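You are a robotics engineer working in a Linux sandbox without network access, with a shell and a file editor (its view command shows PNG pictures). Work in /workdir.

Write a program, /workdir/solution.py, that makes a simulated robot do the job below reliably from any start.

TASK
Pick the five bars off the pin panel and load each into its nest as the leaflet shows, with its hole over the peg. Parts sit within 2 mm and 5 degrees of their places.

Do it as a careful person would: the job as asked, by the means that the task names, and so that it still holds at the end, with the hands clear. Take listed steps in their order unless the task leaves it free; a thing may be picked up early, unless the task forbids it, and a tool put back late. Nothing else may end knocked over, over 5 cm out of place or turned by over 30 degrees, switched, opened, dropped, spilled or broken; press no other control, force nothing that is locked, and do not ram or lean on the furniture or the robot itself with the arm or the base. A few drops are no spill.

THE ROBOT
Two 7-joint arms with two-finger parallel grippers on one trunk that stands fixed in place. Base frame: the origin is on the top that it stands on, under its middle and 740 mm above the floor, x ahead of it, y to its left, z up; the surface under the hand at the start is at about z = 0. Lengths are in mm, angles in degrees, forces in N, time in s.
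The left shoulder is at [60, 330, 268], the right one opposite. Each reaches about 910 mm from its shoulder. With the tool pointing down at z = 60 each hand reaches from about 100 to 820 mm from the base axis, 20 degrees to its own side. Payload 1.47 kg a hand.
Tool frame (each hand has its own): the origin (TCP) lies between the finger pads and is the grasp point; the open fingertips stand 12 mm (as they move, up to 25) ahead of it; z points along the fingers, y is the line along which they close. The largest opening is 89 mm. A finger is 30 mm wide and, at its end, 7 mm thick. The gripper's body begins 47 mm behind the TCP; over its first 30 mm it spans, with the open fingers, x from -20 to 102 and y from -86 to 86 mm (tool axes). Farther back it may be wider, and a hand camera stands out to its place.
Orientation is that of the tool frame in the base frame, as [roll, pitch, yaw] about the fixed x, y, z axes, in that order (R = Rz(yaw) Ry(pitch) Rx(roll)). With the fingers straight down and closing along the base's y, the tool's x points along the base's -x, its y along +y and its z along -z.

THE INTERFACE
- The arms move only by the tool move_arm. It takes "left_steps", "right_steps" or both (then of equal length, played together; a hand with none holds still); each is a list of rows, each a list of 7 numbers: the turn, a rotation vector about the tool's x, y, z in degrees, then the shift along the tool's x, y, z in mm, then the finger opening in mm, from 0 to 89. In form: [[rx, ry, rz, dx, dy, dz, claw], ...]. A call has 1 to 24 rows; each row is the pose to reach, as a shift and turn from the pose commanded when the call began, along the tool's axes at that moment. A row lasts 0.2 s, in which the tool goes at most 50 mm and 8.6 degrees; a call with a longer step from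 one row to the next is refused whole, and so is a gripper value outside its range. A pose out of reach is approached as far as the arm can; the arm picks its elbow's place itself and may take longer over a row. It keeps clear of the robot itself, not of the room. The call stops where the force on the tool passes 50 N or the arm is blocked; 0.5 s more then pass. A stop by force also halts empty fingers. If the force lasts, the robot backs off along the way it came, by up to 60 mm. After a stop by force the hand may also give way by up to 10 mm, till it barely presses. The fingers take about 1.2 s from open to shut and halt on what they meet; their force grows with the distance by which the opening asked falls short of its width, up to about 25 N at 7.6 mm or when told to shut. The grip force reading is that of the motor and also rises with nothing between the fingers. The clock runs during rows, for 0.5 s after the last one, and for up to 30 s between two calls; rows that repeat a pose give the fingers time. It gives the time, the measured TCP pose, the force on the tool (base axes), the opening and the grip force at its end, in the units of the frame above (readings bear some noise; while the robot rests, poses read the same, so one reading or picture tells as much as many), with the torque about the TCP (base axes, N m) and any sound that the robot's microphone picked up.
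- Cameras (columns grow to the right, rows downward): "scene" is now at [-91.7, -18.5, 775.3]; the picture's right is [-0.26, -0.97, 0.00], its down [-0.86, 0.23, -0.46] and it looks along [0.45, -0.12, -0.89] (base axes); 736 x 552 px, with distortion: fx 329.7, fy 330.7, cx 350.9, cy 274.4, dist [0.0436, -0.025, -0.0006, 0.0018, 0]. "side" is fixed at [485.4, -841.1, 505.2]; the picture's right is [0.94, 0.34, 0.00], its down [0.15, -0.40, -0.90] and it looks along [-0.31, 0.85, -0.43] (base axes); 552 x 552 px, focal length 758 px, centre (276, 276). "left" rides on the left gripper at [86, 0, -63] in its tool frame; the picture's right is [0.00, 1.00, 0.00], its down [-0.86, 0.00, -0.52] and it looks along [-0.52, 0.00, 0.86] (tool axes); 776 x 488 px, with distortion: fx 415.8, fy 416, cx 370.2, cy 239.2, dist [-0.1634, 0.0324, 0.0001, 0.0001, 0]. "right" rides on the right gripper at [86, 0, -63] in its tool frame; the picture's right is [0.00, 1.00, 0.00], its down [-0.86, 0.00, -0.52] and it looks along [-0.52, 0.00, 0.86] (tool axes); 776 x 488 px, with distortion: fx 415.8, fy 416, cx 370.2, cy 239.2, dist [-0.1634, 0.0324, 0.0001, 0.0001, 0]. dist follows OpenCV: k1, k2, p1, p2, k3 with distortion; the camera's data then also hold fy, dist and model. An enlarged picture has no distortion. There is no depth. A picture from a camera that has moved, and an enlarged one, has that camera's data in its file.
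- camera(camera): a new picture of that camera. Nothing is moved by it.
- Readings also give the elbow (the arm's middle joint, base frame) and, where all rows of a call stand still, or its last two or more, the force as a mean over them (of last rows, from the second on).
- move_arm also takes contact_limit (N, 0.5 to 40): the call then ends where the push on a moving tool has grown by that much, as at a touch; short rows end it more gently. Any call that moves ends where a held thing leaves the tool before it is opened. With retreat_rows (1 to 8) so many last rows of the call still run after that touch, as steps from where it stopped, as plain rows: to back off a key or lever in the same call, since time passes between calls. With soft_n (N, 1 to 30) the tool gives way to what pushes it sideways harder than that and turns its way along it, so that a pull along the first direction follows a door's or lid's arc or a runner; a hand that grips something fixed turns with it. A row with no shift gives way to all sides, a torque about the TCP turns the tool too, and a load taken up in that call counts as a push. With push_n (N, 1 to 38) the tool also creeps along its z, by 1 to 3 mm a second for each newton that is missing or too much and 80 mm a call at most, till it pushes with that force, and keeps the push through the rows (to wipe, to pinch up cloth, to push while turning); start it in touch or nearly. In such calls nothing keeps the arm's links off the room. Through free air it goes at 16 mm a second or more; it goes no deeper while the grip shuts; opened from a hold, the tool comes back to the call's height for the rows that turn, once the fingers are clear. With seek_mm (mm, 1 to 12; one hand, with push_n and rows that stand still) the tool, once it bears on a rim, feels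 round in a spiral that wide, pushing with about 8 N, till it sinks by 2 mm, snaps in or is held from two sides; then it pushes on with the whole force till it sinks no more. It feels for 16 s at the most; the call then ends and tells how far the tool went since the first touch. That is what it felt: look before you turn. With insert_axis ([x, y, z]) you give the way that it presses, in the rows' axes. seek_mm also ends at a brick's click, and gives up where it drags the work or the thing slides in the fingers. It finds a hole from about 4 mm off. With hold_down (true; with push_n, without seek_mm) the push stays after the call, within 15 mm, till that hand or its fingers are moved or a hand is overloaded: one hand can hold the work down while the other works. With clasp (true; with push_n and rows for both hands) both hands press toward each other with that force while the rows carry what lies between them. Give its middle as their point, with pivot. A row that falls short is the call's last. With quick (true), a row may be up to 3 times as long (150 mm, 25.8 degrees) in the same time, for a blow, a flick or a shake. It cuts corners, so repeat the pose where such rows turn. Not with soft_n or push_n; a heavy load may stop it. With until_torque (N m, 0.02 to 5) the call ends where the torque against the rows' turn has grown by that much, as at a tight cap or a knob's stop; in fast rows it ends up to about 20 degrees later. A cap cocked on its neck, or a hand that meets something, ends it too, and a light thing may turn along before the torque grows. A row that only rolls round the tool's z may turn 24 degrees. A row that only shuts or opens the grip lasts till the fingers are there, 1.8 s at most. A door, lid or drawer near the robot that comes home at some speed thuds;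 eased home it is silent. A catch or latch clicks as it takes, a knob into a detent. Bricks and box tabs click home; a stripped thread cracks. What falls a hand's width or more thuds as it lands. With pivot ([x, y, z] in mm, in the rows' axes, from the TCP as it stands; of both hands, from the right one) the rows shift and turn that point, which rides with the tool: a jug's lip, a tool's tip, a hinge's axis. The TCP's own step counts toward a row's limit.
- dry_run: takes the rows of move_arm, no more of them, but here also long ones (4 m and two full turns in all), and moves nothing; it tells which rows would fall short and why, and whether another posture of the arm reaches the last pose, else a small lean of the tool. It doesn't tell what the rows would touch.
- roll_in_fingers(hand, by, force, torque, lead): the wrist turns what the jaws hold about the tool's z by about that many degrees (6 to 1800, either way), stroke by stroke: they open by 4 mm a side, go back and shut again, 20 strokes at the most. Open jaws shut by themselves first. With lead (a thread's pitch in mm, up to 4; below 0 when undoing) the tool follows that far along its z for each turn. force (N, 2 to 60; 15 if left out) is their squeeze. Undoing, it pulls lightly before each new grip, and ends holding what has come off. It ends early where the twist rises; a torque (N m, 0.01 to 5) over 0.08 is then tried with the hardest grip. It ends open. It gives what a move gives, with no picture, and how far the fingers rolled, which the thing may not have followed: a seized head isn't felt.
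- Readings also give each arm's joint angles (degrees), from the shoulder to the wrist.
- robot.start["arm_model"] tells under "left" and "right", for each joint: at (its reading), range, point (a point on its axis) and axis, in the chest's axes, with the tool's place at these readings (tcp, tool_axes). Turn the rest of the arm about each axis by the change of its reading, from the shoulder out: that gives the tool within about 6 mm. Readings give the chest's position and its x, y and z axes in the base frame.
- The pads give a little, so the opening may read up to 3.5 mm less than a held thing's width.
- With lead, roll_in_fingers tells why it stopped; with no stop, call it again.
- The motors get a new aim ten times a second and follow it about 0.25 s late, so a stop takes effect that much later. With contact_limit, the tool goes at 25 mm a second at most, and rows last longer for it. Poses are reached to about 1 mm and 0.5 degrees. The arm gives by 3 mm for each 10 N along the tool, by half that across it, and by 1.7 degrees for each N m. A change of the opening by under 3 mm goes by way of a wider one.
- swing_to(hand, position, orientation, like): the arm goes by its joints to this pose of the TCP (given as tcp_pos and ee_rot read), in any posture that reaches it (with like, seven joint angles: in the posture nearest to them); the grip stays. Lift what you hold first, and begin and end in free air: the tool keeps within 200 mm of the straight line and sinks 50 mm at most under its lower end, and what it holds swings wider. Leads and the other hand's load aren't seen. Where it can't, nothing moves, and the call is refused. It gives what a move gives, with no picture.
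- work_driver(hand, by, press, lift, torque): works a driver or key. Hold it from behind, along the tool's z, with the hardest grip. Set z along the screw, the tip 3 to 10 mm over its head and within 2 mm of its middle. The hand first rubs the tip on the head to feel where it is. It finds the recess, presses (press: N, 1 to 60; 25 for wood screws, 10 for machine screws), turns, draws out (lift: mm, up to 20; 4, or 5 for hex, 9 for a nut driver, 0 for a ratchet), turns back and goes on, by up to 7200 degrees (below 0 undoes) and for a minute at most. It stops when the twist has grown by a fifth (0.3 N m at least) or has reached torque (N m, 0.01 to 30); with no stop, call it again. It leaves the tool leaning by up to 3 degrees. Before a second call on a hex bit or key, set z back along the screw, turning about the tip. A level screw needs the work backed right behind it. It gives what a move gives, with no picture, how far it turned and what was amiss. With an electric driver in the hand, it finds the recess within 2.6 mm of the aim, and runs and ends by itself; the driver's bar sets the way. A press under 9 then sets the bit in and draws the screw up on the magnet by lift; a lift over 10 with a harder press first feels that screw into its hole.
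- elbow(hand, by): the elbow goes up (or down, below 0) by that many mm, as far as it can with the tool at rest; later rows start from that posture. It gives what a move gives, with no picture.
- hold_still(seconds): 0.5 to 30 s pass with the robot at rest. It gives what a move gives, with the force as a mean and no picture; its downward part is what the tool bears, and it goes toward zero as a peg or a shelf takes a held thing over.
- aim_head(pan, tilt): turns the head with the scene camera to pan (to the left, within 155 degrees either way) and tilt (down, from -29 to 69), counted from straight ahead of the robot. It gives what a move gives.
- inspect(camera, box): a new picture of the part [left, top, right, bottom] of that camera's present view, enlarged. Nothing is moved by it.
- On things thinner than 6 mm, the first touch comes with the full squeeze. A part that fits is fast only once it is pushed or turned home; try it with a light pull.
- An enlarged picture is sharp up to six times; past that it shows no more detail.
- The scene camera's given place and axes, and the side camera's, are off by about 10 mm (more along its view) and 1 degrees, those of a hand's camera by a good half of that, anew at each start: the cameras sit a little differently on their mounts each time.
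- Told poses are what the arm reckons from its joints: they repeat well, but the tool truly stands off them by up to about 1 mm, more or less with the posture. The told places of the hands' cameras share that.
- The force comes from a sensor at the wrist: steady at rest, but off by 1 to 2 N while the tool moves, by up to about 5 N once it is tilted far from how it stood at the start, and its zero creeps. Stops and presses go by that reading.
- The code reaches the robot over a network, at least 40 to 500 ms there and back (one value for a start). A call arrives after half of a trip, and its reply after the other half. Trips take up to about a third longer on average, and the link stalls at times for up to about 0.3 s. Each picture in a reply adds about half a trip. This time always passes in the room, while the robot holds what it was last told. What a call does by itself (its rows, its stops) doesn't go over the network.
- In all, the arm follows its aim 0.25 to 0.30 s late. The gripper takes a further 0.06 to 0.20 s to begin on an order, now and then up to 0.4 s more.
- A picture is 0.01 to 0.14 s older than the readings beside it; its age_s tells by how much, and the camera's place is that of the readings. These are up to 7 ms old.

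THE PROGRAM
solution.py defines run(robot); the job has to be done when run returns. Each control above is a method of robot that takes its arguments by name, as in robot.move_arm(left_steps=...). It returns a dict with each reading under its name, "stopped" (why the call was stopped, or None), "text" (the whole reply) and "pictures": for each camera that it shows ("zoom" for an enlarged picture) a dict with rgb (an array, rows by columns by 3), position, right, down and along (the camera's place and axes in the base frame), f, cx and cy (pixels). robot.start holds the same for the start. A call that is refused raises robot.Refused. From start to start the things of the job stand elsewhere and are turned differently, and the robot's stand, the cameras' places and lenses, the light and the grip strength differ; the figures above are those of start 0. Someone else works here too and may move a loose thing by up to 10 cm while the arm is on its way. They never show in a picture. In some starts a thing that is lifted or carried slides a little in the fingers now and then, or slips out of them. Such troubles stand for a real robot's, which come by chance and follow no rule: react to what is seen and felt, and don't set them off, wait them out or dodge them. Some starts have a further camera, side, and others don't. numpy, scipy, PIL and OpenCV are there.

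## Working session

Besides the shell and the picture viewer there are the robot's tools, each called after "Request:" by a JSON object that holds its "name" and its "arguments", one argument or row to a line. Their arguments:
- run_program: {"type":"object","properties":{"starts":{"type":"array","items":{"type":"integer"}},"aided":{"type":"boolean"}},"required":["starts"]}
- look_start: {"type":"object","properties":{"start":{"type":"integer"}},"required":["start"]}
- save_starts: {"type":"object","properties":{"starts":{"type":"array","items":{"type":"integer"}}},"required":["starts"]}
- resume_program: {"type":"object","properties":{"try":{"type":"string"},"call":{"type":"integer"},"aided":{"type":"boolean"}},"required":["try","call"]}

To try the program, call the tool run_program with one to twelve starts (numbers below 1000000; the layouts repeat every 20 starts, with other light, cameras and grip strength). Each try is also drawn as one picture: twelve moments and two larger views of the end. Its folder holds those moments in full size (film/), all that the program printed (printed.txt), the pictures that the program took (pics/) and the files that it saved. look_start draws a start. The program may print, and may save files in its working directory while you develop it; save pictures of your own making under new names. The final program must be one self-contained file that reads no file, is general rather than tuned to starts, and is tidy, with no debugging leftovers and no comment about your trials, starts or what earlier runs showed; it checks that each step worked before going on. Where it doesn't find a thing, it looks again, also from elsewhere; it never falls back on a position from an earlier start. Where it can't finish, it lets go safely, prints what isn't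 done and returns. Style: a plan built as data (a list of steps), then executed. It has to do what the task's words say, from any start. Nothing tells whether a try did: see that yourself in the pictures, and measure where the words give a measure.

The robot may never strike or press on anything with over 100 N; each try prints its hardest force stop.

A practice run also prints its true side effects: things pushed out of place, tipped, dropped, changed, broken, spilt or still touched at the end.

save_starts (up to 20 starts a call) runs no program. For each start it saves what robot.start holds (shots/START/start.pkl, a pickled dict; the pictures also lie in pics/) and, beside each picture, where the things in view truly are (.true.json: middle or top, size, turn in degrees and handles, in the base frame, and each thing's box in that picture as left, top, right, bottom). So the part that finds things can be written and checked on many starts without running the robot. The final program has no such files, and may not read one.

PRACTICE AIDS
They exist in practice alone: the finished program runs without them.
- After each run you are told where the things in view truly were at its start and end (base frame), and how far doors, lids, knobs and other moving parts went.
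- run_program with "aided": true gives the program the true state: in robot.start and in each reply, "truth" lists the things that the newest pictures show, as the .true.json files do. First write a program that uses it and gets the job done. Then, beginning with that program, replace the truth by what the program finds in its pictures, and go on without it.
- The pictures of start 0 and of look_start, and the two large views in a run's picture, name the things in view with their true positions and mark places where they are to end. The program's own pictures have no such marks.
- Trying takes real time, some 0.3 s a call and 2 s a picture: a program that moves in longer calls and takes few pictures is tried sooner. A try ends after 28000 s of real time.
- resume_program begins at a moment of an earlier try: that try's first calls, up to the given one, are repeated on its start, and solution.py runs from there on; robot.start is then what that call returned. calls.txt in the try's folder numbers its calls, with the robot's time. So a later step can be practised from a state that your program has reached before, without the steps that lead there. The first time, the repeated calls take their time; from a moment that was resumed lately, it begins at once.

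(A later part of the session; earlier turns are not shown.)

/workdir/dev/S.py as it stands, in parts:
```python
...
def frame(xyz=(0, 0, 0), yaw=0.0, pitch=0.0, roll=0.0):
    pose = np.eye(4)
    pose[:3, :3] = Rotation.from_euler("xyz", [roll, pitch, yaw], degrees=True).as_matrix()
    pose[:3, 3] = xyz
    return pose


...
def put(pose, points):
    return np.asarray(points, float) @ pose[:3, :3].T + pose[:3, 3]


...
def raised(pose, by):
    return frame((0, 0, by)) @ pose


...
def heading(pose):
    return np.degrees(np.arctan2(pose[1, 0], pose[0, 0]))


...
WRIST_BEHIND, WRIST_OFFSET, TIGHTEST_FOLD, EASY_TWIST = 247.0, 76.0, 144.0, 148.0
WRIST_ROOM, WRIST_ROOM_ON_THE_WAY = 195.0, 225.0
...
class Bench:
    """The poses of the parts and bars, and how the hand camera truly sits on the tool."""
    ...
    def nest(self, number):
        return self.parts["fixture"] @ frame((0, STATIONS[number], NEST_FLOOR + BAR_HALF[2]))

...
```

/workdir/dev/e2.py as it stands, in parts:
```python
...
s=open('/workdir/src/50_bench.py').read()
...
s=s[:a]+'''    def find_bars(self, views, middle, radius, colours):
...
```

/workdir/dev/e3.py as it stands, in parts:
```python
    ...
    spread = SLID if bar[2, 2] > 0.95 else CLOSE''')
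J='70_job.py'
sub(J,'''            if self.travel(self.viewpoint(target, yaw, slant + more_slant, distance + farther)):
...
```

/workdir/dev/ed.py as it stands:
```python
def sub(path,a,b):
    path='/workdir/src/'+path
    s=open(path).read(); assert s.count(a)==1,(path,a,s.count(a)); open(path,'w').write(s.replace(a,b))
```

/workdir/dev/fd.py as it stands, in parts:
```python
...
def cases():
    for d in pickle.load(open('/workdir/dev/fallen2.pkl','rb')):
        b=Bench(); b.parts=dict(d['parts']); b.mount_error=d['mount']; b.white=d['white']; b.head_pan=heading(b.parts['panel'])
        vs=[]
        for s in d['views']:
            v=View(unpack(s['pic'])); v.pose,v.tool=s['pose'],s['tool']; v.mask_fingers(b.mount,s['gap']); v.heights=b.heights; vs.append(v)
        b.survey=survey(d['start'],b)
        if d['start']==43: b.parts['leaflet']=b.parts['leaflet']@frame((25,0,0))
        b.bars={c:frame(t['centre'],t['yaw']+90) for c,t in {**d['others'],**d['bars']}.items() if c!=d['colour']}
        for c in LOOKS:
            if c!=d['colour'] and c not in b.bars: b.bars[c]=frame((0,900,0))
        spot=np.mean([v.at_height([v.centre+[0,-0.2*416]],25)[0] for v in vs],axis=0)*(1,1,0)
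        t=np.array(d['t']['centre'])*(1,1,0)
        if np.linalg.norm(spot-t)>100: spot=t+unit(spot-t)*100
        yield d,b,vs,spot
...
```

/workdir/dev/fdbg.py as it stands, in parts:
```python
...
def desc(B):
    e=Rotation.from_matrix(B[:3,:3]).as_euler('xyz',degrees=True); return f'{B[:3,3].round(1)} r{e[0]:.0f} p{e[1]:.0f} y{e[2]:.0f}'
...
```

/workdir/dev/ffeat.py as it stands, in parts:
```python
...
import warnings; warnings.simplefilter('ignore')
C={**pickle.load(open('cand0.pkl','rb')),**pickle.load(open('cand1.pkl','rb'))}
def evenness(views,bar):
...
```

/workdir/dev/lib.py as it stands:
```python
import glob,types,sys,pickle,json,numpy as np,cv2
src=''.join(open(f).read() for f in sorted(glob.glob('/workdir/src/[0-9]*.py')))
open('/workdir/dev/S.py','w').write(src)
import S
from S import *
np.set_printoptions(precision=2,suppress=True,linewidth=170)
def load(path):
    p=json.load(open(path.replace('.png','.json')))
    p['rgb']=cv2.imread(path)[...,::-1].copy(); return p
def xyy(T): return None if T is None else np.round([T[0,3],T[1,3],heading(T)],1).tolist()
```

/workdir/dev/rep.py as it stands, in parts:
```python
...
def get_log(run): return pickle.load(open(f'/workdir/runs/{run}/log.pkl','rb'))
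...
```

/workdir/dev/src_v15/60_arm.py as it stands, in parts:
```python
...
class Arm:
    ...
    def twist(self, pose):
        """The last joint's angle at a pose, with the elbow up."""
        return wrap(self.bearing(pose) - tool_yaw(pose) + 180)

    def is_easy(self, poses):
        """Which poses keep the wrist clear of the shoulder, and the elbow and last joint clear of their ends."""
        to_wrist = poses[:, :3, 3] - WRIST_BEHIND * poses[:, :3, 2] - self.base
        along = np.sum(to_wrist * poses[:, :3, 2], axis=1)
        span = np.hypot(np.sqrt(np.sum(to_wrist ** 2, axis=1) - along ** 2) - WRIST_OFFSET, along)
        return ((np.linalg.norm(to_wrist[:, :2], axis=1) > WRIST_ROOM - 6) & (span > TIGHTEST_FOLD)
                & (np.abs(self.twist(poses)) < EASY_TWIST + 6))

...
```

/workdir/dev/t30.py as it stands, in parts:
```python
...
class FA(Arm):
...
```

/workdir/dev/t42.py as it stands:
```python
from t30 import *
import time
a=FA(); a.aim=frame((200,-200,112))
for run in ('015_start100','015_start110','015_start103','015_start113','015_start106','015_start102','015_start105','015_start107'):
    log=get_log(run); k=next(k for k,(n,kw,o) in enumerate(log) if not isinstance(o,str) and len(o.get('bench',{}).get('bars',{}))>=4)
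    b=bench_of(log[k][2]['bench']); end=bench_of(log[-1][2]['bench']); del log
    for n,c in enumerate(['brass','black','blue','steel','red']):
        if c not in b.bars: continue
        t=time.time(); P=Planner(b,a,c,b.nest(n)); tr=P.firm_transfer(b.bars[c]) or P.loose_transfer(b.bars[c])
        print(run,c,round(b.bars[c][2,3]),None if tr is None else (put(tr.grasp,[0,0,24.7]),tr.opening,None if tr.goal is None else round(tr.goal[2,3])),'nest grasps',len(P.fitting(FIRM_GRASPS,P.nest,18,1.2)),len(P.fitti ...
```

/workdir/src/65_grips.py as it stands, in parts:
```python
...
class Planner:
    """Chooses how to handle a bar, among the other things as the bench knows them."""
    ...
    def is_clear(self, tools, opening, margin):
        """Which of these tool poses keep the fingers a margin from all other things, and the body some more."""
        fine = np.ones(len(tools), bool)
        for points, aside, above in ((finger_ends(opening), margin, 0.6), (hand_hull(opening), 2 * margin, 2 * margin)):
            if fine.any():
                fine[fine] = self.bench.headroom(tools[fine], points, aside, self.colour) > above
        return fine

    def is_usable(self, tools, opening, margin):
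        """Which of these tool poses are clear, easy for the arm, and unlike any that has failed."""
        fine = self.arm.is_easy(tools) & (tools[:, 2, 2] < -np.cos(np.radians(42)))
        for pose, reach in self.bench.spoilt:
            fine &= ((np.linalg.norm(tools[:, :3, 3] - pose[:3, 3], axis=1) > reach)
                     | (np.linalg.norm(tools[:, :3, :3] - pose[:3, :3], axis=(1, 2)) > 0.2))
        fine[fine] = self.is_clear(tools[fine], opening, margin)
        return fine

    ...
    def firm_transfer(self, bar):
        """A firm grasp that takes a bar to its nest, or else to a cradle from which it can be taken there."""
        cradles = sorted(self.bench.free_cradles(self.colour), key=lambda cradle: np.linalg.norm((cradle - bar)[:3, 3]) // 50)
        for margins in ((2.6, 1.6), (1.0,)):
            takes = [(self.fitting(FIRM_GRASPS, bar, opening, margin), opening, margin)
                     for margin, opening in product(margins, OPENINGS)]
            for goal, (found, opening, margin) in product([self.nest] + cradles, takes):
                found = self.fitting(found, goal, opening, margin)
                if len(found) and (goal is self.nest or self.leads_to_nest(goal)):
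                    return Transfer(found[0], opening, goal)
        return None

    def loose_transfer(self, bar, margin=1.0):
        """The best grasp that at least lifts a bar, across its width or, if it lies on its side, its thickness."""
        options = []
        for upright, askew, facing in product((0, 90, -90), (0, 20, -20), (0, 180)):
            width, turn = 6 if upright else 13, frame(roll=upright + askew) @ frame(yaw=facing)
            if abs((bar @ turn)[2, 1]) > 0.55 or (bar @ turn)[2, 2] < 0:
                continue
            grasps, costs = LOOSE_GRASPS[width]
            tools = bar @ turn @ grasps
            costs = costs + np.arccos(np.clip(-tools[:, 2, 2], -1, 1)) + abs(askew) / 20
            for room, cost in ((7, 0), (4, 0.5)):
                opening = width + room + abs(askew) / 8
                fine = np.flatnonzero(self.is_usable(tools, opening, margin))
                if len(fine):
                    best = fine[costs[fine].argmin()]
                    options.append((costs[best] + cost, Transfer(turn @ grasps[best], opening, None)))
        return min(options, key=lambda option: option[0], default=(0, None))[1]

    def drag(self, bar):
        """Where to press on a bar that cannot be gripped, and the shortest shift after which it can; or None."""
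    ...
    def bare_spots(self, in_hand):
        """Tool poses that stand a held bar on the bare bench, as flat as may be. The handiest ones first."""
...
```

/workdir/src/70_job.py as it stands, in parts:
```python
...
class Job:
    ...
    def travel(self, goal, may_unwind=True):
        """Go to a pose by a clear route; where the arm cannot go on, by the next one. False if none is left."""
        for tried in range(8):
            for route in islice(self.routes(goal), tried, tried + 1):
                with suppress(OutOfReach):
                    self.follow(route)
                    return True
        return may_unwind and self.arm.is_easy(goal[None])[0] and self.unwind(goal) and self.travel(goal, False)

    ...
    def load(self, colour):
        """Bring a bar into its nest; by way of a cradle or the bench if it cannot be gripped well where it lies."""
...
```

Request:
{"name": "run_program", "arguments": {
  "starts": [110]
}}

```text
start 110: the program ran to its end; ended at 84 s after 58 calls; force stops 0; side effects: none; picture: runs/019_start110/film.png
truly, at the start (base frame, mm): drilled brass bar middle [203.0, 0.0, 27.0], turned 86.0 degrees; drilled black bar middle [205.0, 95.0, 34.0], turned -90.0 degrees; drilled blue bar middle [198.0, -120.0, 27.0], turned -82.0 degrees; drilled steel bar middle [192.0, 55.0, 27.0], turned 85.0 degrees; drilled red bar middle [190.0, -50.0, 27.0], turned 92.0 degrees; leaflet middle [411.0, -251.0, 133.0], turned -103.0 degrees
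truly, at the end (base frame, mm): drilled brass bar middle [203.0, 0.0, 27.0], turned 86.0 degrees; drilled black bar middle [205.0, 95.0, 34.0], turned -90.0 degrees; drilled blue bar middle [198.0, -120.0, 27.0], turned -82.0 degrees; drilled steel bar middle [192.0, 55.0, 27.0], turned 85.0 degrees; drilled red bar middle [190.0, -50.0, 27.0], turned 92.0 degrees; leaflet middle [411.0, -251.0, 133.0], turned -103.0 degrees
['red', 'brass', 'blue', 'black', 'steel'] [('leaflet', np.float64(-12.7), array([ 310.97, -224.67])), ('panel', np.float64(-0.0), array([205.83, -25.68])), ('fixture', np.float64(-0.1), array([ 208.74, -375.76]))] [  60.  -329.9  268. ]
180 -10.5 True [20.4, -62.8, -38.9, 173.4, -33.9, 77.9, 15.3] every row is in reach
180 -9 True [19.0, -65.3, -38.3, 174.5, -34.4, 78.1, 14.9] every row is in reach
180 -7.5 True [17.7, -67.8, -37.8, 175.6, -34.8, 78.4, 14.5] every row is in reach
180 -6 True [16.3, -70.3, -37.3, 176.6, -35.1, 78.9, 14.0] every row is in reach
180 -4.5 True [14.8, -73.6, -36.4, 178.1, -35.5, 79.4, 13.4] every row is in reach
180 -3 True [13.0, -76.5, -36.6, 179.2, -35.8, 79.9, 12.3] every row is in reach
0 15 True [-16.0, -45.0, 4.6, 171.8, -0.5, 67.7, 167.0] every row is in reach
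0 12 True [-17.7, -50.1, 5.4, 174.2, 1.3, 67.4, 164.6] every row is in reach
   [dry 55] (row 1: the arm would meet the robot's body; short by 14.0 mm and 0.0 degrees; no clear posture reaches the la
0 9 True [-17.6, -56.0, 4.5, 176.8, 1.6, 67.7, 163.7] right hand would fall short: row 1, 2, 3 (row 1: the arm would meet the robot's body; short by 14.0 mm and 0.0 degrees; no clear posture reaches the last pose from here; it does with the tool turned b
   [dry 56] (row 2: the arm would meet the robot's body; short by 1.0 mm and 3.0 degrees; no clear posture reaches the las
0 6 False [-17.6, -56.0, 4.5, 176.8, 1.6, 67.7, 163.7]
```

```bash
cd /workdir; cat runs/019_start110/printed.txt | cut -c1-260; cd dev; python -c "
from rep import *
print(get_log('019_start110')[0][2]['arm_model']['right']['range'])"
```

```text
['red', 'brass', 'blue', 'black', 'steel'] [('leaflet', np.float64(-12.7), array([ 310.97, -224.67])), ('panel', np.float64(-0.0), array([205.83, -25.68])), ('fixture', np.float64(-0.1), array([ 208.74, -375.76]))] [  60.  -329.9  268. ]
180 -10.5 True [20.4, -62.8, -38.9, 173.4, -33.9, 77.9, 15.3] every row is in reach
180 -9 True [19.0, -65.3, -38.3, 174.5, -34.4, 78.1, 14.9] every row is in reach
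180 -7.5 True [17.7, -67.8, -37.8, 175.6, -34.8, 78.4, 14.5] every row is in reach
180 -6 True [16.3, -70.3, -37.3, 176.6, -35.1, 78.9, 14.0] every row is in reach
180 -4.5 True [14.8, -73.6, -36.4, 178.1, -35.5, 79.4, 13.4] every row is in reach
180 -3 True [13.0, -76.5, -36.6, 179.2, -35.8, 79.9, 12.3] every row is in reach
0 15 True [-16.0, -45.0, 4.6, 171.8, -0.5, 67.7, 167.0] every row is in reach
0 12 True [-17.7, -50.1, 5.4, 174.2, 1.3, 67.4, 164.6] every row is in reach
   [dry 55] (row 1: the arm would meet the robot's body; short by 14.0 mm and 0.0 degrees; no clear posture reaches the la
0 9 True [-17.6, -56.0, 4.5, 176.8, 1.6, 67.7, 163.7] right hand would fall short: row 1, 2, 3 (row 1: the arm would meet the robot's body; short by 14.0 mm and 0.0 degrees; no clear posture reaches the last pose from here; it does with the tool turned b
   [dry 56] (row 2: the arm would meet the robot's body; short by 1.0 mm and 3.0 degrees; no clear posture reaches the las
0 6 False [-17.6, -56.0, 4.5, 176.8, 1.6, 67.7, 163.7] 
[[-175.0, 175.0], [-116.0, 118.0], [-175.0, 175.0], [-3.0, 181.0], [-175.0, 175.0], [-95.0, 178.0], [-175.0, 175.0]]
```

```bash
cd /workdir/dev; python - <<'EOF'
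from ed import sub
sub('60_arm.py','''    def is_easy(self, poses):
        """Which poses keep the wrist clear of the shoulder, and the elbow and last joint clear of their ends."""
''','''    def is_easy(self, poses, strained=False):
        """Which poses keep the wrist clear of the shoulder, and the elbow and last joint clear of their ends."""
''')
sub('60_arm.py','''        return ((np.linalg.norm(to_wrist[:, :2], axis=1) > WRIST_ROOM - 6) & (span > TIGHTEST_FOLD)
                & (np.abs(self.twist(poses)) < EASY_TWIST + 6))''','''        slack = 14 if strained else 6
        return ((np.linalg.norm(to_wrist[:, :2], axis=1) > WRIST_ROOM - slack) & (span > TIGHTEST_FOLD - 16 * strained)
                & (np.abs(self.twist(poses)) < EASY_TWIST + slack))''')
sub('65_grips.py',"2 * margin, 2 * margin)","2.5 * margin, 2.5 * margin)")
sub('65_grips.py','''        """Which of these tool poses are clear, easy for the arm, and unlike any that has failed."""
        fine = self.arm.is_easy(tools) & (tools[:, 2, 2] < -np.cos(np.radians(42)))''','''        """Which tool poses are clear, unlike any that has failed, and easy for the arm (less so, if the margin is tight)."""
        fine = self.arm.is_easy(tools, margin < 1.5) & (tools[:, 2, 2] < -np.cos(np.radians(42)))''')
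sub('65_grips.py',"((2.6, 1.6), (1.0,))","((2.6, 1.6), (1.4, 0.9))")
sub('65_grips.py',"+ abs(askew) / 20\n","+ abs(askew) / 20 - self.arm.is_easy(tools)\n")
sub('70_job.py',"self.arm.is_easy(goal[None])[0]","self.arm.is_easy(goal[None], True)[0]")
EOF
python t42.py | grep "110\|100"; cat > t45.py <<'EOF'
from fdbg import *
from t30 import FA
import warnings; warnings.simplefilter('ignore')
C={**pickle.load(open('cand0.pkl','rb')),**pickle.load(open('cand1.pkl','rb'))}
a=FA(); n={'brass':0,'black':1,'blue':2,'steel':3,'red':4}
for i,d in enumerate(pickle.load(open('/workdir/dev/fallen2.pkl','rb'))):
    b=Bench(); b.parts=dict(d['parts']); b.head_pan=heading(b.parts['panel']); c=d['colour']
    if d['start']==43: b.parts['leaflet']=b.parts['leaflet']@frame((25,0,0))
    b.bars={k:frame(t['centre'],t['yaw']+90) for k,t in {**d['others'],**d['bars']}.items() if k!=c}
    T=C[i]['T']
    if d['t']['tilt'] in (0,180): T=frame((*T[:2,3],d['t']['centre'][2]),heading(T))
    if i==29: T=[B for l in C[i]['leads'][:1] for B in l[4]][0]
    b.bars[c]=T; P=Planner(b,a,c,b.nest(n[c])); t=time.time(); tr=P.firm_transfer(T) or P.loose_transfer(T); msg=''
    if tr is None: dr=P.drag(T); msg='DRAG '+str(None if dr is None else dr[1])
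    else:
        msg=f"{put(tr.grasp,[0,0,24.7])} {tr.opening} tilt {np.degrees(np.arccos(-(T@tr.grasp)[2,2])):.0f} -> {None if tr.goal is None else round(tr.goal[2,3])}"
        if tr.goal is None:
            a.aim=raised(T@tr.grasp,60); ih=np.linalg.inv(tr.grasp); s=next(P.bare_spots(ih),None)
            msg+=' spot '+('None' if s is None else desc(s@ih)+' tilt %.0f'%np.degrees(np.arccos(-s[2,2])))
    print(i,c,desc(T),'|',msg,f'{time.time()-t:.0f}s',flush=True)
EOF
python t45.py
```

```text
015_start100 brass 27 (array([ 0.,  0., -2.]), 22.0, 49) nest grasps 384 182 0.2
015_start100 black 34 (array([ 0.,  0., -7.]), 22.0, 49) nest grasps 192 80 0.2
015_start100 blue 34 (array([ 0. ,  0. , -4.5]), 22.0, 49) nest grasps 46 18 0.2
015_start100 steel 34 (array([ 0. ,  0. , -4.5]), 22.0, 49) nest grasps 38 9 0.2
015_start100 red 27 (array([ 0.,  0., -2.]), 22.0, 34) nest grasps 68 18 0.2
015_start110 brass 27 (array([ 0.,  0., -2.]), 22.0, 34) nest grasps 120 19 0.3
015_start110 blue 27 (array([ 1.5,  0. , -2. ]), 22.0, 34) nest grasps 21 0 0.3
015_start110 steel 27 (array([-9.,  0., -2.]), 22.0, 34) nest grasps 130 21 0.3
015_start110 red 27 (array([-10.5,   0. ,  -2. ]), 22.0, 34) nest grasps 352 170 0.3
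0 blue [ 209.4 -183.7   31. ] r0 p0 y-0 | DRAG [20.   -0.03  0.  ] 3s
1 black [292.8 -51.9   3. ] r0 p0 y85 | [ 0.   0.  -0.5] 22.0 tilt 6 -> 49 0s
2 black [287.4 -65.8   3. ] r0 p0 y153 | [ 0.   0.  -0.5] 22.0 tilt 6 -> 49 0s
3 steel [ 193.6 -349.5   35. ] r0 p0 y46 | DRAG None 1s
4 red [340.  -19.4   3. ] r0 p0 y-172 | [-4.5  0.  -0.5] 18.0 tilt 6 -> 34 0s
5 red [340.  -18.    6.6] r89 p0 y-162 | [ 0.  -5.7 -0. ] 13.0 tilt 1 -> None spot [374.2  -5.6  12.6] r54 p0 y135 tilt 36 5s
6 brass [219.7  91.2  27. ] r0 p0 y-90 | [-16.5   0.    4.2] 20.0 tilt 24 -> None spot [294.3  84.4   5.4] r0 p-4 y-90 tilt 20 2s
7 blue [ 241.5 -401.8    3. ] r0 p0 y23 | [ 4.5  0.  -0.5] 22.0 tilt 6 -> 34 0s
8 blue [ 248.4 -237.7   34. ] r0 p0 y45 | [ 0.  0. -7.] 22.0 tilt 3 -> 49 0s
9 brass [ 311.2 -270.3   26. ] r2 p-36 y-45 | [ 0.  0. -2.] 22.0 tilt 36 -> 49 0s
10 steel [ 123.  -122.7   34. ] r-19 p-4 y-158 | [-3.   0.  -0.5] 22.0 tilt 21 -> 49 0s
11 red [ 223.7 -212.4   27. ] r0 p0 y-138 | [ 0.   0.  -0.5] 22.0 tilt 6 -> 49 0s
12 red [ 220.3 -197.9   27. ] r0 p0 y-174 | [18.   0.   1.8] 20.0 tilt 12 -> None spot [ 240.9 -106.1    4.2] r0 p2 y135 tilt 10 2s
13 black [ 165.5 -164.8   31.6] r9 p-6 y-158 | [-3.  0. -2.] 22.0 tilt 11 -> 49 0s
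14 black [ 165.5 -159.1   37.2] r41 p0 y-134 | [ 0.   -1.03 -2.82] 22.5 tilt 21 -> None spot [198.5 -63.6   7.1] r2 p0 y135 tilt 18 2s
15 blue [ 413.9 -398.5   35. ] r0 p0 y-53 | [30.   0.  -2.2] 20.0 tilt 0 -> None spot [ 516.2 -382.     3. ] r0 p0 y-45 tilt 0 2s
16 black [ 226.7 -222.9   30.8] r-14 p-4 y-145 | [-1.5  0.  -0.5] 22.0 tilt 14 -> 49 0s
17 black [ 234.3 -226.8   33.8] r23 p3 y81 | [-3.  0. -2.] 18.0 tilt 23 -> 49 0s
18 steel [ 132.  -142.5   27. ] r0 p0 y135 | [-7.5  0.   4.2] 20.0 tilt 24 -> None spot [198.  -63.8   5.4] r0 p-4 y135 tilt 20 1s
19 red [214.2 -83.6   3. ] r0 p0 y32 | [ 0.  0. -2.] 22.0 tilt 0 -> 49 0s
20 red [208.  -85.6   3. ] r0 p0 y-110 | [ 0.   0.  -1.2] 22.0 tilt 3 -> 49 0s
21 brass [ 195.4 -191.4   27. ] r0 p0 y138 | [-7.5  0.   7.4] 20.0 tilt 36 -> None spot [ 282.8 -148.6   12.5] r0 p-16 y135 tilt 20 1s
22 brass [204.8  73.6  40. ] r0 p0 y-37 | [ 0.   0.  -4.5] 22.0 tilt 9 -> 49 0s
23 steel [199.8 -89.6  28.5] r-6 p-3 y-49 | [ 0.  0. -2.] 22.0 tilt 6 -> 34 0s
24 steel [209.2 -44.9  34. ] r0 p0 y2 | [ 0.  0. -2.] 22.0 tilt 0 -> 34 0s
25 red [318.6  95.7   3. ] r0 p0 y175 | [ 0.  0. -2.] 22.0 tilt 0 -> 34 0s
26 red [319.9  94.1   3. ] r0 p0 y-3 | [ 0.  0. -2.] 22.0 tilt 0 -> 34 0s
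27 blue [298.5  -1.9   3. ] r0 p0 y40 | [-1.5  0.  -2. ] 22.0 tilt 0 -> 34 0s
28 blue [298.9  -3.8   3. ] r0 p0 y-15 | [-1.5  0.  -2. ] 22.0 tilt 0 -> 34 0s
29 black [208.9  23.   34.9] r-86 p-6 y-26 | [-3.   5.7 -0. ] 13.0 tilt 4 -> None spot [294.7  25.1  12.9] r-54 p-5 y90 tilt 36 5s
30 blue [ 204.1 -117.4   27. ] r0 p0 y9 | [ 0.  0. -2.] 22.0 tilt 0 -> 34 0s
31 blue [293.8 -50.1   3. ] r0 p0 y3 | [-1.5  0.  -2. ] 22.0 tilt nan -> 34 0s
32 steel [205.3  29.7  36. ] r1 p3 y169 | [ 0.  0. -7.] 22.0 tilt 12 -> 49 0s
33 steel [ 194.2 -208.5    3. ] r0 p0 y2 | DRAG [44.98  1.3   0.  ] 4s
34 black [ 165.3 -194.7    3. ] r0 p0 y1 | DRAG None 1s
35 red [ 212.7 -491.1   55.5] r10 p5 y13 | [-6.   0.  -4.5] 22.0 tilt 15 -> 34 0s
36 red [ 213.3 -505.    35. ] r0 p0 y119 | [-30.   0.  -3.] 20.0 tilt 6 -> None spot [ 234.4 -585.     7.8] r0 p-4 y-0 tilt 10 1s
37 brass [215.7  36.   34. ] r0 p0 y-1 | [-6.   0.  -4.5] 22.0 tilt 6 -> 34 0s
38 brass [239.4   2.1  27. ] r0 p0 y-44 | [27.   0.  -2.2] 20.0 tilt 0 -> None spot [314.9  14.9   3. ] r0 p0 y-0 tilt 0 2s
39 brass [ 195.5 -120.3   30.6] r89 p-0 y175 | [ 0.  -4.9 -0. ] 13.0 tilt 1 -> None spot [226.    7.   12.1] r54 p0 y45 tilt 36 4s
40 black [153.9 -77.2  31.2] r-3 p-6 y-11 | [ 1.5  0.  -1.2] 18.0 tilt 16 -> 49 0s
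41 red [ 506.9 -426.9   32.9] r11 p-0 y45 | DRAG [14.22 14.06  0.  ] 10s
42 blue [ 287.3 -403.5    3. ] r0 p0 y28 | [ 0.  0. -2.] 22.0 tilt 0 -> 49 0s
43 blue [ 317.  -255.2    3. ] r0 p0 y-134 | DRAG [-31.31 -32.32   0.  ] 7s
```

```bash
cd /workdir; wc -l src/*; cat src/10_head.py src/20_parts.py src/30_view.py
```

```text
   90 src/10_head.py
   94 src/20_parts.py
  186 src/30_view.py
  327 src/40_bars.py
  218 src/50_bench.py
  144 src/60_arm.py
  130 src/65_grips.py
  490 src/70_job.py
   47 src/80_plan.py
 1726 total
"""Load the five drilled bars from the pin panel into their nests, as the leaflet shows.

The right hand does the work. Its camera is calibrated on the number discs and screws of the panel
and the fixture, and every later picture is tied to the same marks, so that a bar and its place are
always measured against each other. Lengths are in mm, angles in degrees, poses are 4 x 4 matrices.
"""
from collections import namedtuple
from contextlib import suppress
from copy import copy
from itertools import islice, product

import cv2
import numpy as np
from scipy.optimize import least_squares, linear_sum_assignment
from scipy.spatial.transform import Rotation


class Setback(Exception):
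    """A step did not work out; it may be tried again."""


class OutOfReach(Setback):
    """The arm cannot follow a way."""


class Blocked(Setback):
    """A bar cannot be taken as things lie now."""


# ---------------------------------------------------------------- geometry

def frame(xyz=(0, 0, 0), yaw=0.0, pitch=0.0, roll=0.0):
    pose = np.eye(4)
    pose[:3, :3] = Rotation.from_euler("xyz", [roll, pitch, yaw], degrees=True).as_matrix()
    pose[:3, 3] = xyz
    return pose


def small(change):
    """The pose made of a shift and a rotation vector."""
    pose = np.eye(4)
    pose[:3, :3] = Rotation.from_rotvec(change[3:], degrees=True).as_matrix()
    pose[:3, 3] = change[:3]
    return pose


def between(start, end):
    """Shift and rotation vector that lead from one pose to another, in the axes of the first."""
    step = np.linalg.inv(start) @ end
    return np.r_[step[:3, 3], Rotation.from_matrix(step[:3, :3]).as_rotvec(degrees=True)]


def put(pose, points):
    return np.asarray(points, float) @ pose[:3, :3].T + pose[:3, 3]


def local(pose, points):
    return (np.asarray(points, float) - pose[:3, 3]) @ pose[:3, :3]


def raised(pose, by):
    return frame((0, 0, by)) @ pose


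def backed_off(tool, by):
    """A tool pose, moved up as steeply as the plane of its pads allows."""
    return frame(by * unit(np.array([0, 0, 1]) - tool[2, 1] * tool[:3, 1])) @ tool


def heading(pose):
    return np.degrees(np.arctan2(pose[1, 0], pose[0, 0]))


def wrap(angle):
    return (angle + 180) % 360 - 180


def unit(vectors):
    return vectors / (np.linalg.norm(vectors, axis=-1, keepdims=True) + 1e-9)


def lattice(xs, ys, zs):
    return np.stack(np.meshgrid(xs, ys, zs, indexing="ij"), -1).reshape(-1, 3).astype(float)


def pointing_down(xyz, yaw, lean=0.0):
    """Tool pose whose camera faces along yaw; a positive lean makes it look more steeply down."""
    return frame(xyz, yaw) @ np.diag([-1.0, 1, -1, 1]) @ frame(pitch=lean)


# ---------------------------------------------------------------- the parts' shapes
# A part's frame stands on the bench: x away from the reader of its numbers, y to the reader's left.
# A bar's frame is at its middle, with x toward the hole.

BAR_HALF = np.array([35.0, 6.5, 3.0])
HOLE_X, HOLE_RADIUS, EDGE_RADIUS = 27.0, 2.65, 0.6
STATIONS = np.array([120.0, 60.0, 0.0, -60.0, -120.0])
BAR_HULL = lattice(np.linspace(-35, 35, 15), [-6.5, 0, 6.5], [-3, 3])
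PANEL_TOP, REST_TOP, PIN_TOP, NEST_FLOOR, NEST_WALL = 24.0, 31.0, 37.0, 46.0, 54.0
SHEET_LEAN, SHEET_HALF_WIDTH, SHEET_HEIGHT = 30.0, 210.0, 266.0
SHEET = frame(pitch=SHEET_LEAN - 90)
PLAN_Y, PLAN_DISC_X, PLAN_BAR_X = -31.5 - 34.8 * np.arange(5), 35.0, 72.0

# A part is known by its marks, by points where it is light, and by areas that have at most a given
# share of that light. Its blocks are (x, y, half length, half width, top).
Mark = namedtuple("Mark", "pose radius kind")
Part = namedtuple("Part", "marks light dark blocks")
ROW = np.arange(-150, 151, 30)

PANEL = Part(
    marks=[Mark(frame((-55, y, PANEL_TOP)), 9.45, "disc") for y in STATIONS]
    + [Mark(frame((x, y, 24.6)), 1.6, "screw") for x in (-52, 32) for y in (-146, 146)],
    light=np.r_[lattice([-12, 12, 42], np.add.outer(STATIONS, [-15, 15, 30]).ravel(), [PANEL_TOP]),
                lattice([-55], ROW[::2], [PANEL_TOP])],
    dark=[(lattice([-95, 65], ROW, [10]), 0.7)]
    + [(lattice([-50, -25, 0, 20, 40], [170 * end, 180 * end], [15]), 0.7) for end in (-1, 1)],
    blocks=[(-10, 0, 58, 158, PANEL_TOP)]
    + [block for x, y in product((-26, 26), STATIONS)
       for block in ((x, y, 3, 13.8, REST_TOP), (x, y - 10.8, 3, 3, PIN_TOP), (x, y + 10.8, 3, 3, PIN_TOP))])

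FIXTURE = Part(
    marks=[Mark(frame((-61.2, y, 20.1), pitch=-36), 10.4, "disc") for y in STATIONS]
    + [Mark(frame((9 * s, y + 14 * s, 32.6)), 1.6, "screw") for y in STATIONS for s in (-1, 1)]
    + [Mark(frame((x, y, 28.6)), 1.6, "screw") for x in (-36, 38) for y in (-150, 150)],
    light=lattice([-60, -50, -20, -10, 0, 10, 20, 30], ROW[::2], [27]),
    dark=[(lattice([-6, 0, 6], np.r_[STATIONS - 14, STATIONS + 14], [32]), 0.5), (lattice([-95, 72], ROW, [10]), 0.7)]
    + [(lattice([-62, -52, 0, 50], [170 * end, 180 * end], [20]), 0.7) for end in (-1, 1)],
    blocks=[(1 - 2.75 * k, 0, 51 + 2.75 * k, 158, min(28, 32 - 4 * k)) for k in range(1, 5)]
    + [(0, y, 45, 21, 32) for y in STATIONS]
    + [block for end, y in product((-1, 1), STATIONS)
       for block in ((31.5 * end, y, 10.8, 12.5, NEST_FLOOR), (39.8 * end, y, 2.5, 12.5, NEST_WALL),
                     (31.5 * end, y - 10, 10.8, 2.5, NEST_WALL), (31.5 * end, y + 10, 10.8, 2.5, NEST_WALL))])

LEAFLET = Part(
    marks=[Mark(SHEET @ frame((x + dx * k, y + dy * k, 0)), 5.8, "disc") for k in range(5)
           for x, y, dx, dy in ((64, 171, -5.4, -32), (PLAN_DISC_X, PLAN_Y[0], 0, -34.8), (200, 171, -5.4, -32))],
    light=put(SHEET, lattice([14, 145], np.arange(-180, 181, 30), [0])),
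    dark=[(put(SHEET, lattice([66, 78], np.r_[PLAN_Y - 8, PLAN_Y + 8], [0])), 0.7), (lattice([-14], ROW, [0]), 0.8)],
    blocks=[])

PARTS = {"panel": PANEL, "fixture": FIXTURE, "leaflet": LEAFLET}
MAST_BLOCKS = [(0, 0, 50, 50, 62), (0, 0, 32, 32, 100), (-15, 0, 88, 27, 118), (-25, 0, 40, 22, 450)]

# The gripper, in the tool frame.
CAMERA = frame((86.15, 0, -63.2), yaw=90, roll=-31.12)
FINGER_HALF_WIDTH, FINGER_THIN, FINGER_THICK, FINGER_STEP = 15.5, 7.2, 14.0, 7.0
WRIST_BEHIND, WRIST_OFFSET, TIGHTEST_FOLD, EASY_TWIST = 247.0, 76.0, 144.0, 148.0
WRIST_ROOM, WRIST_ROOM_ON_THE_WAY = 195.0, 225.0
WIDE_OPEN = 89.0


def fingertip(opening):
    """How far the fingertips stand ahead of the TCP."""
    return np.interp(opening, [0, 13, 22, 35, 50, 70, 89], [24.7, 24.7, 24.4, 23.4, 21.6, 17.6, 12.0])


def finger_boxes(opening):
    """Corners of the thin and thick part of each finger, and of its knuckle."""
    inner, tip = opening / 2, fingertip(opening)
    shapes = ((FINGER_HALF_WIDTH, 0, FINGER_THIN, tip - 45, tip),
              (10, FINGER_THIN, FINGER_THICK, tip - 45, tip - FINGER_STEP),
              (15, 2, 32, -47, tip - 32))
    return [lattice([-x, x], [side * (inner + y0), side * (inner + y1)], [z0, z1])
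            for side in (-1, 1) for x, y0, y1, z0, z1 in shapes]


def finger_ends(opening):
    """Points on the faces of the fingers that lead when the hand goes down."""
    xs, tip = np.linspace(-FINGER_HALF_WIDTH, FINGER_HALF_WIDTH, 6), fingertip(opening)
    one = np.r_[lattice(xs, opening / 2 + np.array([0, FINGER_THIN]), [tip]),
                lattice(xs[[0, -1]], opening / 2 + np.array([0, FINGER_THIN]), tip - np.array([5, 10, 16])),
                lattice(np.linspace(-11, 11, 4), [opening / 2 + FINGER_THICK], [tip - FINGER_STEP])]
    return np.r_[one, one * [1, -1, 1]]


def hand_hull(opening):
    """Points on the gripper's body, knuckles, camera and wrist."""
    return np.r_[lattice([-24, 0, 24], np.linspace(-62, 62, 7), [-47, -100]),
                 lattice([-15, 15], [-opening / 2 - 48, opening / 2 + 48], [-35]),
                 lattice([68, 86, 105], [-17, 0, 17], [-50, -95]),
                 lattice([-62], [-18, 18], [-70, -125]),
                 lattice([-50, 0, 50], [-50, 0, 50], [-150, -220, -290])]


# ---------------------------------------------------------------- pictures

class View:
    """A picture with its camera: told is the pose that the robot gives, pose the best estimate."""

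    def __init__(self, picture):
        self.rgb = picture["rgb"].astype(np.float32)
        self.focal = np.array([picture["f"], picture.get("fy", picture["f"])], float)
        self.centre = np.array([picture["cx"], picture["cy"]], float) - 0.5
        self.dist = np.array(picture.get("dist", np.zeros(5)), float)
        self.size = np.array(self.rgb.shape[1::-1])
        self.told = frame(picture["position"])
        axes = np.array([picture["right"], picture["down"], picture["along"]], float).T
        self.told[:3, :3] = Rotation.from_matrix(axes).as_matrix()
        self.pose = self.told
        self.fingers = np.zeros(self.rgb.shape[:2], np.uint8)
        self.tool, self.slack, self.sightings, self.blurred = None, np.zeros(6), [], {}
        self.heights = None

    def mask_fingers(self, mount, opening):
        self.fingers[:] = 0
        for corners in finger_boxes(opening - 2):
            cv2.fillConvexPoly(self.fingers, cv2.convexHull(np.rint(self.pixels(corners, mount)).astype(np.int32)), 1)

    def pixels(self, points, pose=None):
        p = local(self.pose if pose is None else pose, points)
        depth = np.maximum(p[..., 2], 1.0)
        x, y = np.clip(p[..., 0] / depth, -1.3, 1.3), np.clip(p[..., 1] / depth, -1.1, 1.1)
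        k1, k2, p1, p2, k3 = self.dist
        r2 = x * x + y * y
        gain = 1 + r2 * (k1 + r2 * (k2 + r2 * k3))
        bent = np.stack([x * gain + 2 * p1 * x * y + p2 * (r2 + 2 * x * x),
                         y * gain + 2 * p2 * x * y + p1 * (r2 + 2 * y * y)], -1)
        return bent * self.focal + self.centre

    def at_height(self, pixels, z):
        """The points at height z that these pixels show."""
        flat = (np.asarray(pixels, float) - self.centre) / self.focal
        flat = cv2.undistortPoints(flat.reshape(-1, 1, 2), np.eye(3), self.dist).reshape(-1, 2)
        rays = np.c_[flat, np.ones(len(flat))] @ self.pose[:3, :3].T
        return self.pose[:3, 3] + rays * ((z - self.pose[2, 3]) / np.minimum(rays[:, 2:], -1e-3))

    def shows(self, points):
        """Which points lie in the picture and are not behind a finger."""
        pixels = self.pixels(points)
        inside = np.all((pixels > 2) & (pixels < self.size - 3), axis=-1)
        column, row = np.moveaxis(np.clip(np.rint(pixels), 0, self.size - 1).astype(int), -1, 0)
        return inside & (self.fingers[row, column] == 0)

    def sees(self, points):
        """Which points show and are not behind a part either, as far as the parts' heights are known."""
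        seen = self.shows(points)
        if self.heights:
            ray = self.pose[:3, 3] - points
            way = points + np.multiply.outer([2, 4, 7, 10, 14, 19, 25, 33], ray / np.maximum(ray[..., 2:], 1))
            seen &= np.all(way[..., 2] > self.heights(way, -0.7), axis=0)
        return seen

    def colours(self, points):
        """The colours at a list or a grid of points."""
        pixels = self.pixels(points).astype(np.float32)
        grid = pixels if pixels.ndim == 3 else pixels[None]
        found = cv2.remap(self.rgb, grid, None, cv2.INTER_LINEAR, borderMode=cv2.BORDER_REPLICATE)
        return found if pixels.ndim == 3 else found[0]

    def gradients(self, blur):
        """How the colours change to the right and downward, across a blur of about so many pixels."""
        blur = max(0.8, round(blur * 2.5) / 2.5)
        if blur not in self.blurred:
            image = cv2.GaussianBlur(self.rgb, (0, 0), blur) * float(np.hypot(blur, 0.7) / 1.2)
            self.blurred[blur] = [cv2.Sobel(image, -1, *order, scale=0.125) for order in ((1, 0), (0, 1))]
        return self.blurred[blur]

    def from_tool(self, mount):
        """The same picture with the tool's frame as its world."""
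        view = copy(self)
        view.pose, view.heights = mount, None
        return view

    def scale(self, point):
        """Pixels for each mm at a point."""
        return self.focal[0] / max(np.linalg.norm(point - self.pose[:3, 3]), 1.0)


def plane(pose, half_x, half_y, step):
    """A grid of points in a pose's xy plane: rows along y, columns along x."""
    xs, ys = (np.arange(-round(h / step), round(h / step) + 1) * step for h in (half_x, half_y))
    return put(pose, np.stack(np.broadcast_arrays(xs[None], ys[:, None], 0.0), -1))


def redness(rgb):
    return (rgb[..., 0] - (rgb[..., 1] + rgb[..., 2]) / 2) / (rgb[..., 0] + 20)


def red_spots(view):
    """Pixels of the roundish red spots in a picture."""
    red = redness(cv2.GaussianBlur(view.rgb, (0, 0), 1.0))
    mask = cv2.morphologyEx((red > np.median(red) + 0.19).astype(np.uint8), cv2.MORPH_CLOSE, np.ones((3, 3)))
    spots = []
    for outline in cv2.findContours(mask, cv2.RETR_EXTERNAL, cv2.CHAIN_APPROX_NONE)[0]:
        middle, sides, _ = cv2.minAreaRect(outline)
        if 2 <= min(sides) and max(sides) < min(3 * min(sides), 110):
            spots.append(middle)
    return np.array(spots).reshape(-1, 2)


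def guess_part(view, spots, part):
    """Scored rough poses of a part: its red discs vote, and its light and dark areas judge."""
    discs = np.array([mark.pose[:3, 3] for mark in part.marks if mark.kind == "disc"])
    seen = np.array([view.at_height(spots, z) for z in discs[:, 2]])[..., :2] @ [1, 1j]
    model = discs[:, :2] @ [1, 1j]
    pairings = {}
    for yaw in np.arange(-180, 180, 2.5):
        origins = seen - model[:, None] * np.exp(1j * np.radians(yaw))
        misses = np.abs(origins.reshape(-1, 1, 1) - origins)
        hits = misses.min(2) < 8
        for k in np.flatnonzero(hits.sum(1) >= max(3, 0.45 * len(discs))):
            rows = np.flatnonzero(hits[k])
            pairings[tuple(rows), tuple(misses[k].argmin(1)[rows])] = None
    for rows, columns in pairings:
        a, b = model[list(rows)], seen[rows, columns]
        turn = np.angle(np.sum((b - b.mean()) * np.conj(a - a.mean())))
        origin = b.mean() - a.mean() * np.exp(1j * turn)
        pose = frame((origin.real, origin.imag, 0), np.degrees(turn))
        areas = [(put(pose, points), level) for points, level in [(part.light, 0.7)] + part.dark]
        blues = [(view.colours(points)[view.shows(points), 2], level) for points, level in areas]
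        if len(blues[0][0]) < 12 or sum(len(blue) > 3 for blue, _ in blues) < 3:
            continue
        white = np.percentile(blues[0][0], 70)
        light, *dark = [np.clip((blue / white - level) / 0.25 + 0.5, 0, 1).mean() for blue, level in blues if len(blue) > 3]
        likeness = light - (np.mean(dark) + max(dark)) / 2
        miss = np.abs(a * np.exp(1j * turn) + origin - b).mean()
        if likeness > 0.35:
            yield likeness + 0.5 * len(rows) / len(discs) - 0.03 * miss, pose


def find_parts(view):
    """Rough poses of the parts in a picture. Where two claim one place, the better likeness has it."""
    spots = red_spots(view)
    if len(spots) < 3:
        return {}
    guesses = [(score, name, pose) for name, part in PARTS.items() for score, pose in guess_part(view, spots, part)]
    found = {}
    for _, name, pose in sorted(guesses, key=lambda guess: -guess[0]):
        if is_new(name, pose, found):
            found[name] = pose
    return found


def is_new(name, pose, found):
    """Whether a part is not among those found, and claims none of their discs."""
    def discs(name, pose):
        return np.array([(pose @ mark.pose)[:2, 3] for mark in PARTS[name].marks if mark.kind == "disc"])

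    return name not in found and all(np.linalg.norm(discs(name, pose)[:, None] - discs(*other), axis=2).min() > 35
                                     for other in found.items())


def sight_mark(view, pose, mark, reach):
    """The pixel of a disc's or screw's middle, looked for within reach of its expected pose, or None."""
    if not view.shows(put(pose, lattice([-1, 1], [-1, 1], [0]) * mark.radius)).all():
        return None
    facing = pose[:3, 2] @ unit(view.pose[:3, 3] - pose[:3, 3])
    if facing < 0.35 or view.scale(pose[:3, 3]) * mark.radius < 1.7:
        return None
    step = mark.radius / 10
    outer = mark.radius * (1.25 if mark.kind == "disc" else 1.8)
    rgb = view.colours(plane(pose, outer + reach, outer + reach, step))
    image = redness(rgb) if mark.kind == "disc" else -rgb.mean(2)
    r = np.linalg.norm(plane(np.eye(4), outer, outer, step), axis=2)
    template = np.clip((mark.radius - r) / (2 * step), -1, 1).astype(np.float32)
    used = ((r < outer) & ((r > 0.78 * mark.radius) | (mark.kind == "screw"))).astype(np.float32)
    match = np.nan_to_num(cv2.matchTemplate(image, template, cv2.TM_CCOEFF_NORMED, mask=used), posinf=0, neginf=0)
    row, column = np.unravel_index(match.argmax(), match.shape)
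    if match[row, column] < 0.8 or not (0 < row < len(match) - 1 and 0 < column < len(match) - 1):
        return None
    offset = np.array([column + summit(*match[row, column - 1:column + 2]),
                       row + summit(*match[row - 1:row + 2, column])]) - (len(match) - 1) / 2
    return view.pixels(put(pose, np.r_[offset * step, 0]))


def summit(before, top, after):
    """Where the parabola through three neighbouring values peaks."""
    return np.clip(0.5 * (before - after) / np.minimum(before - 2 * top + after, -1e-9), -0.5, 0.5)
```

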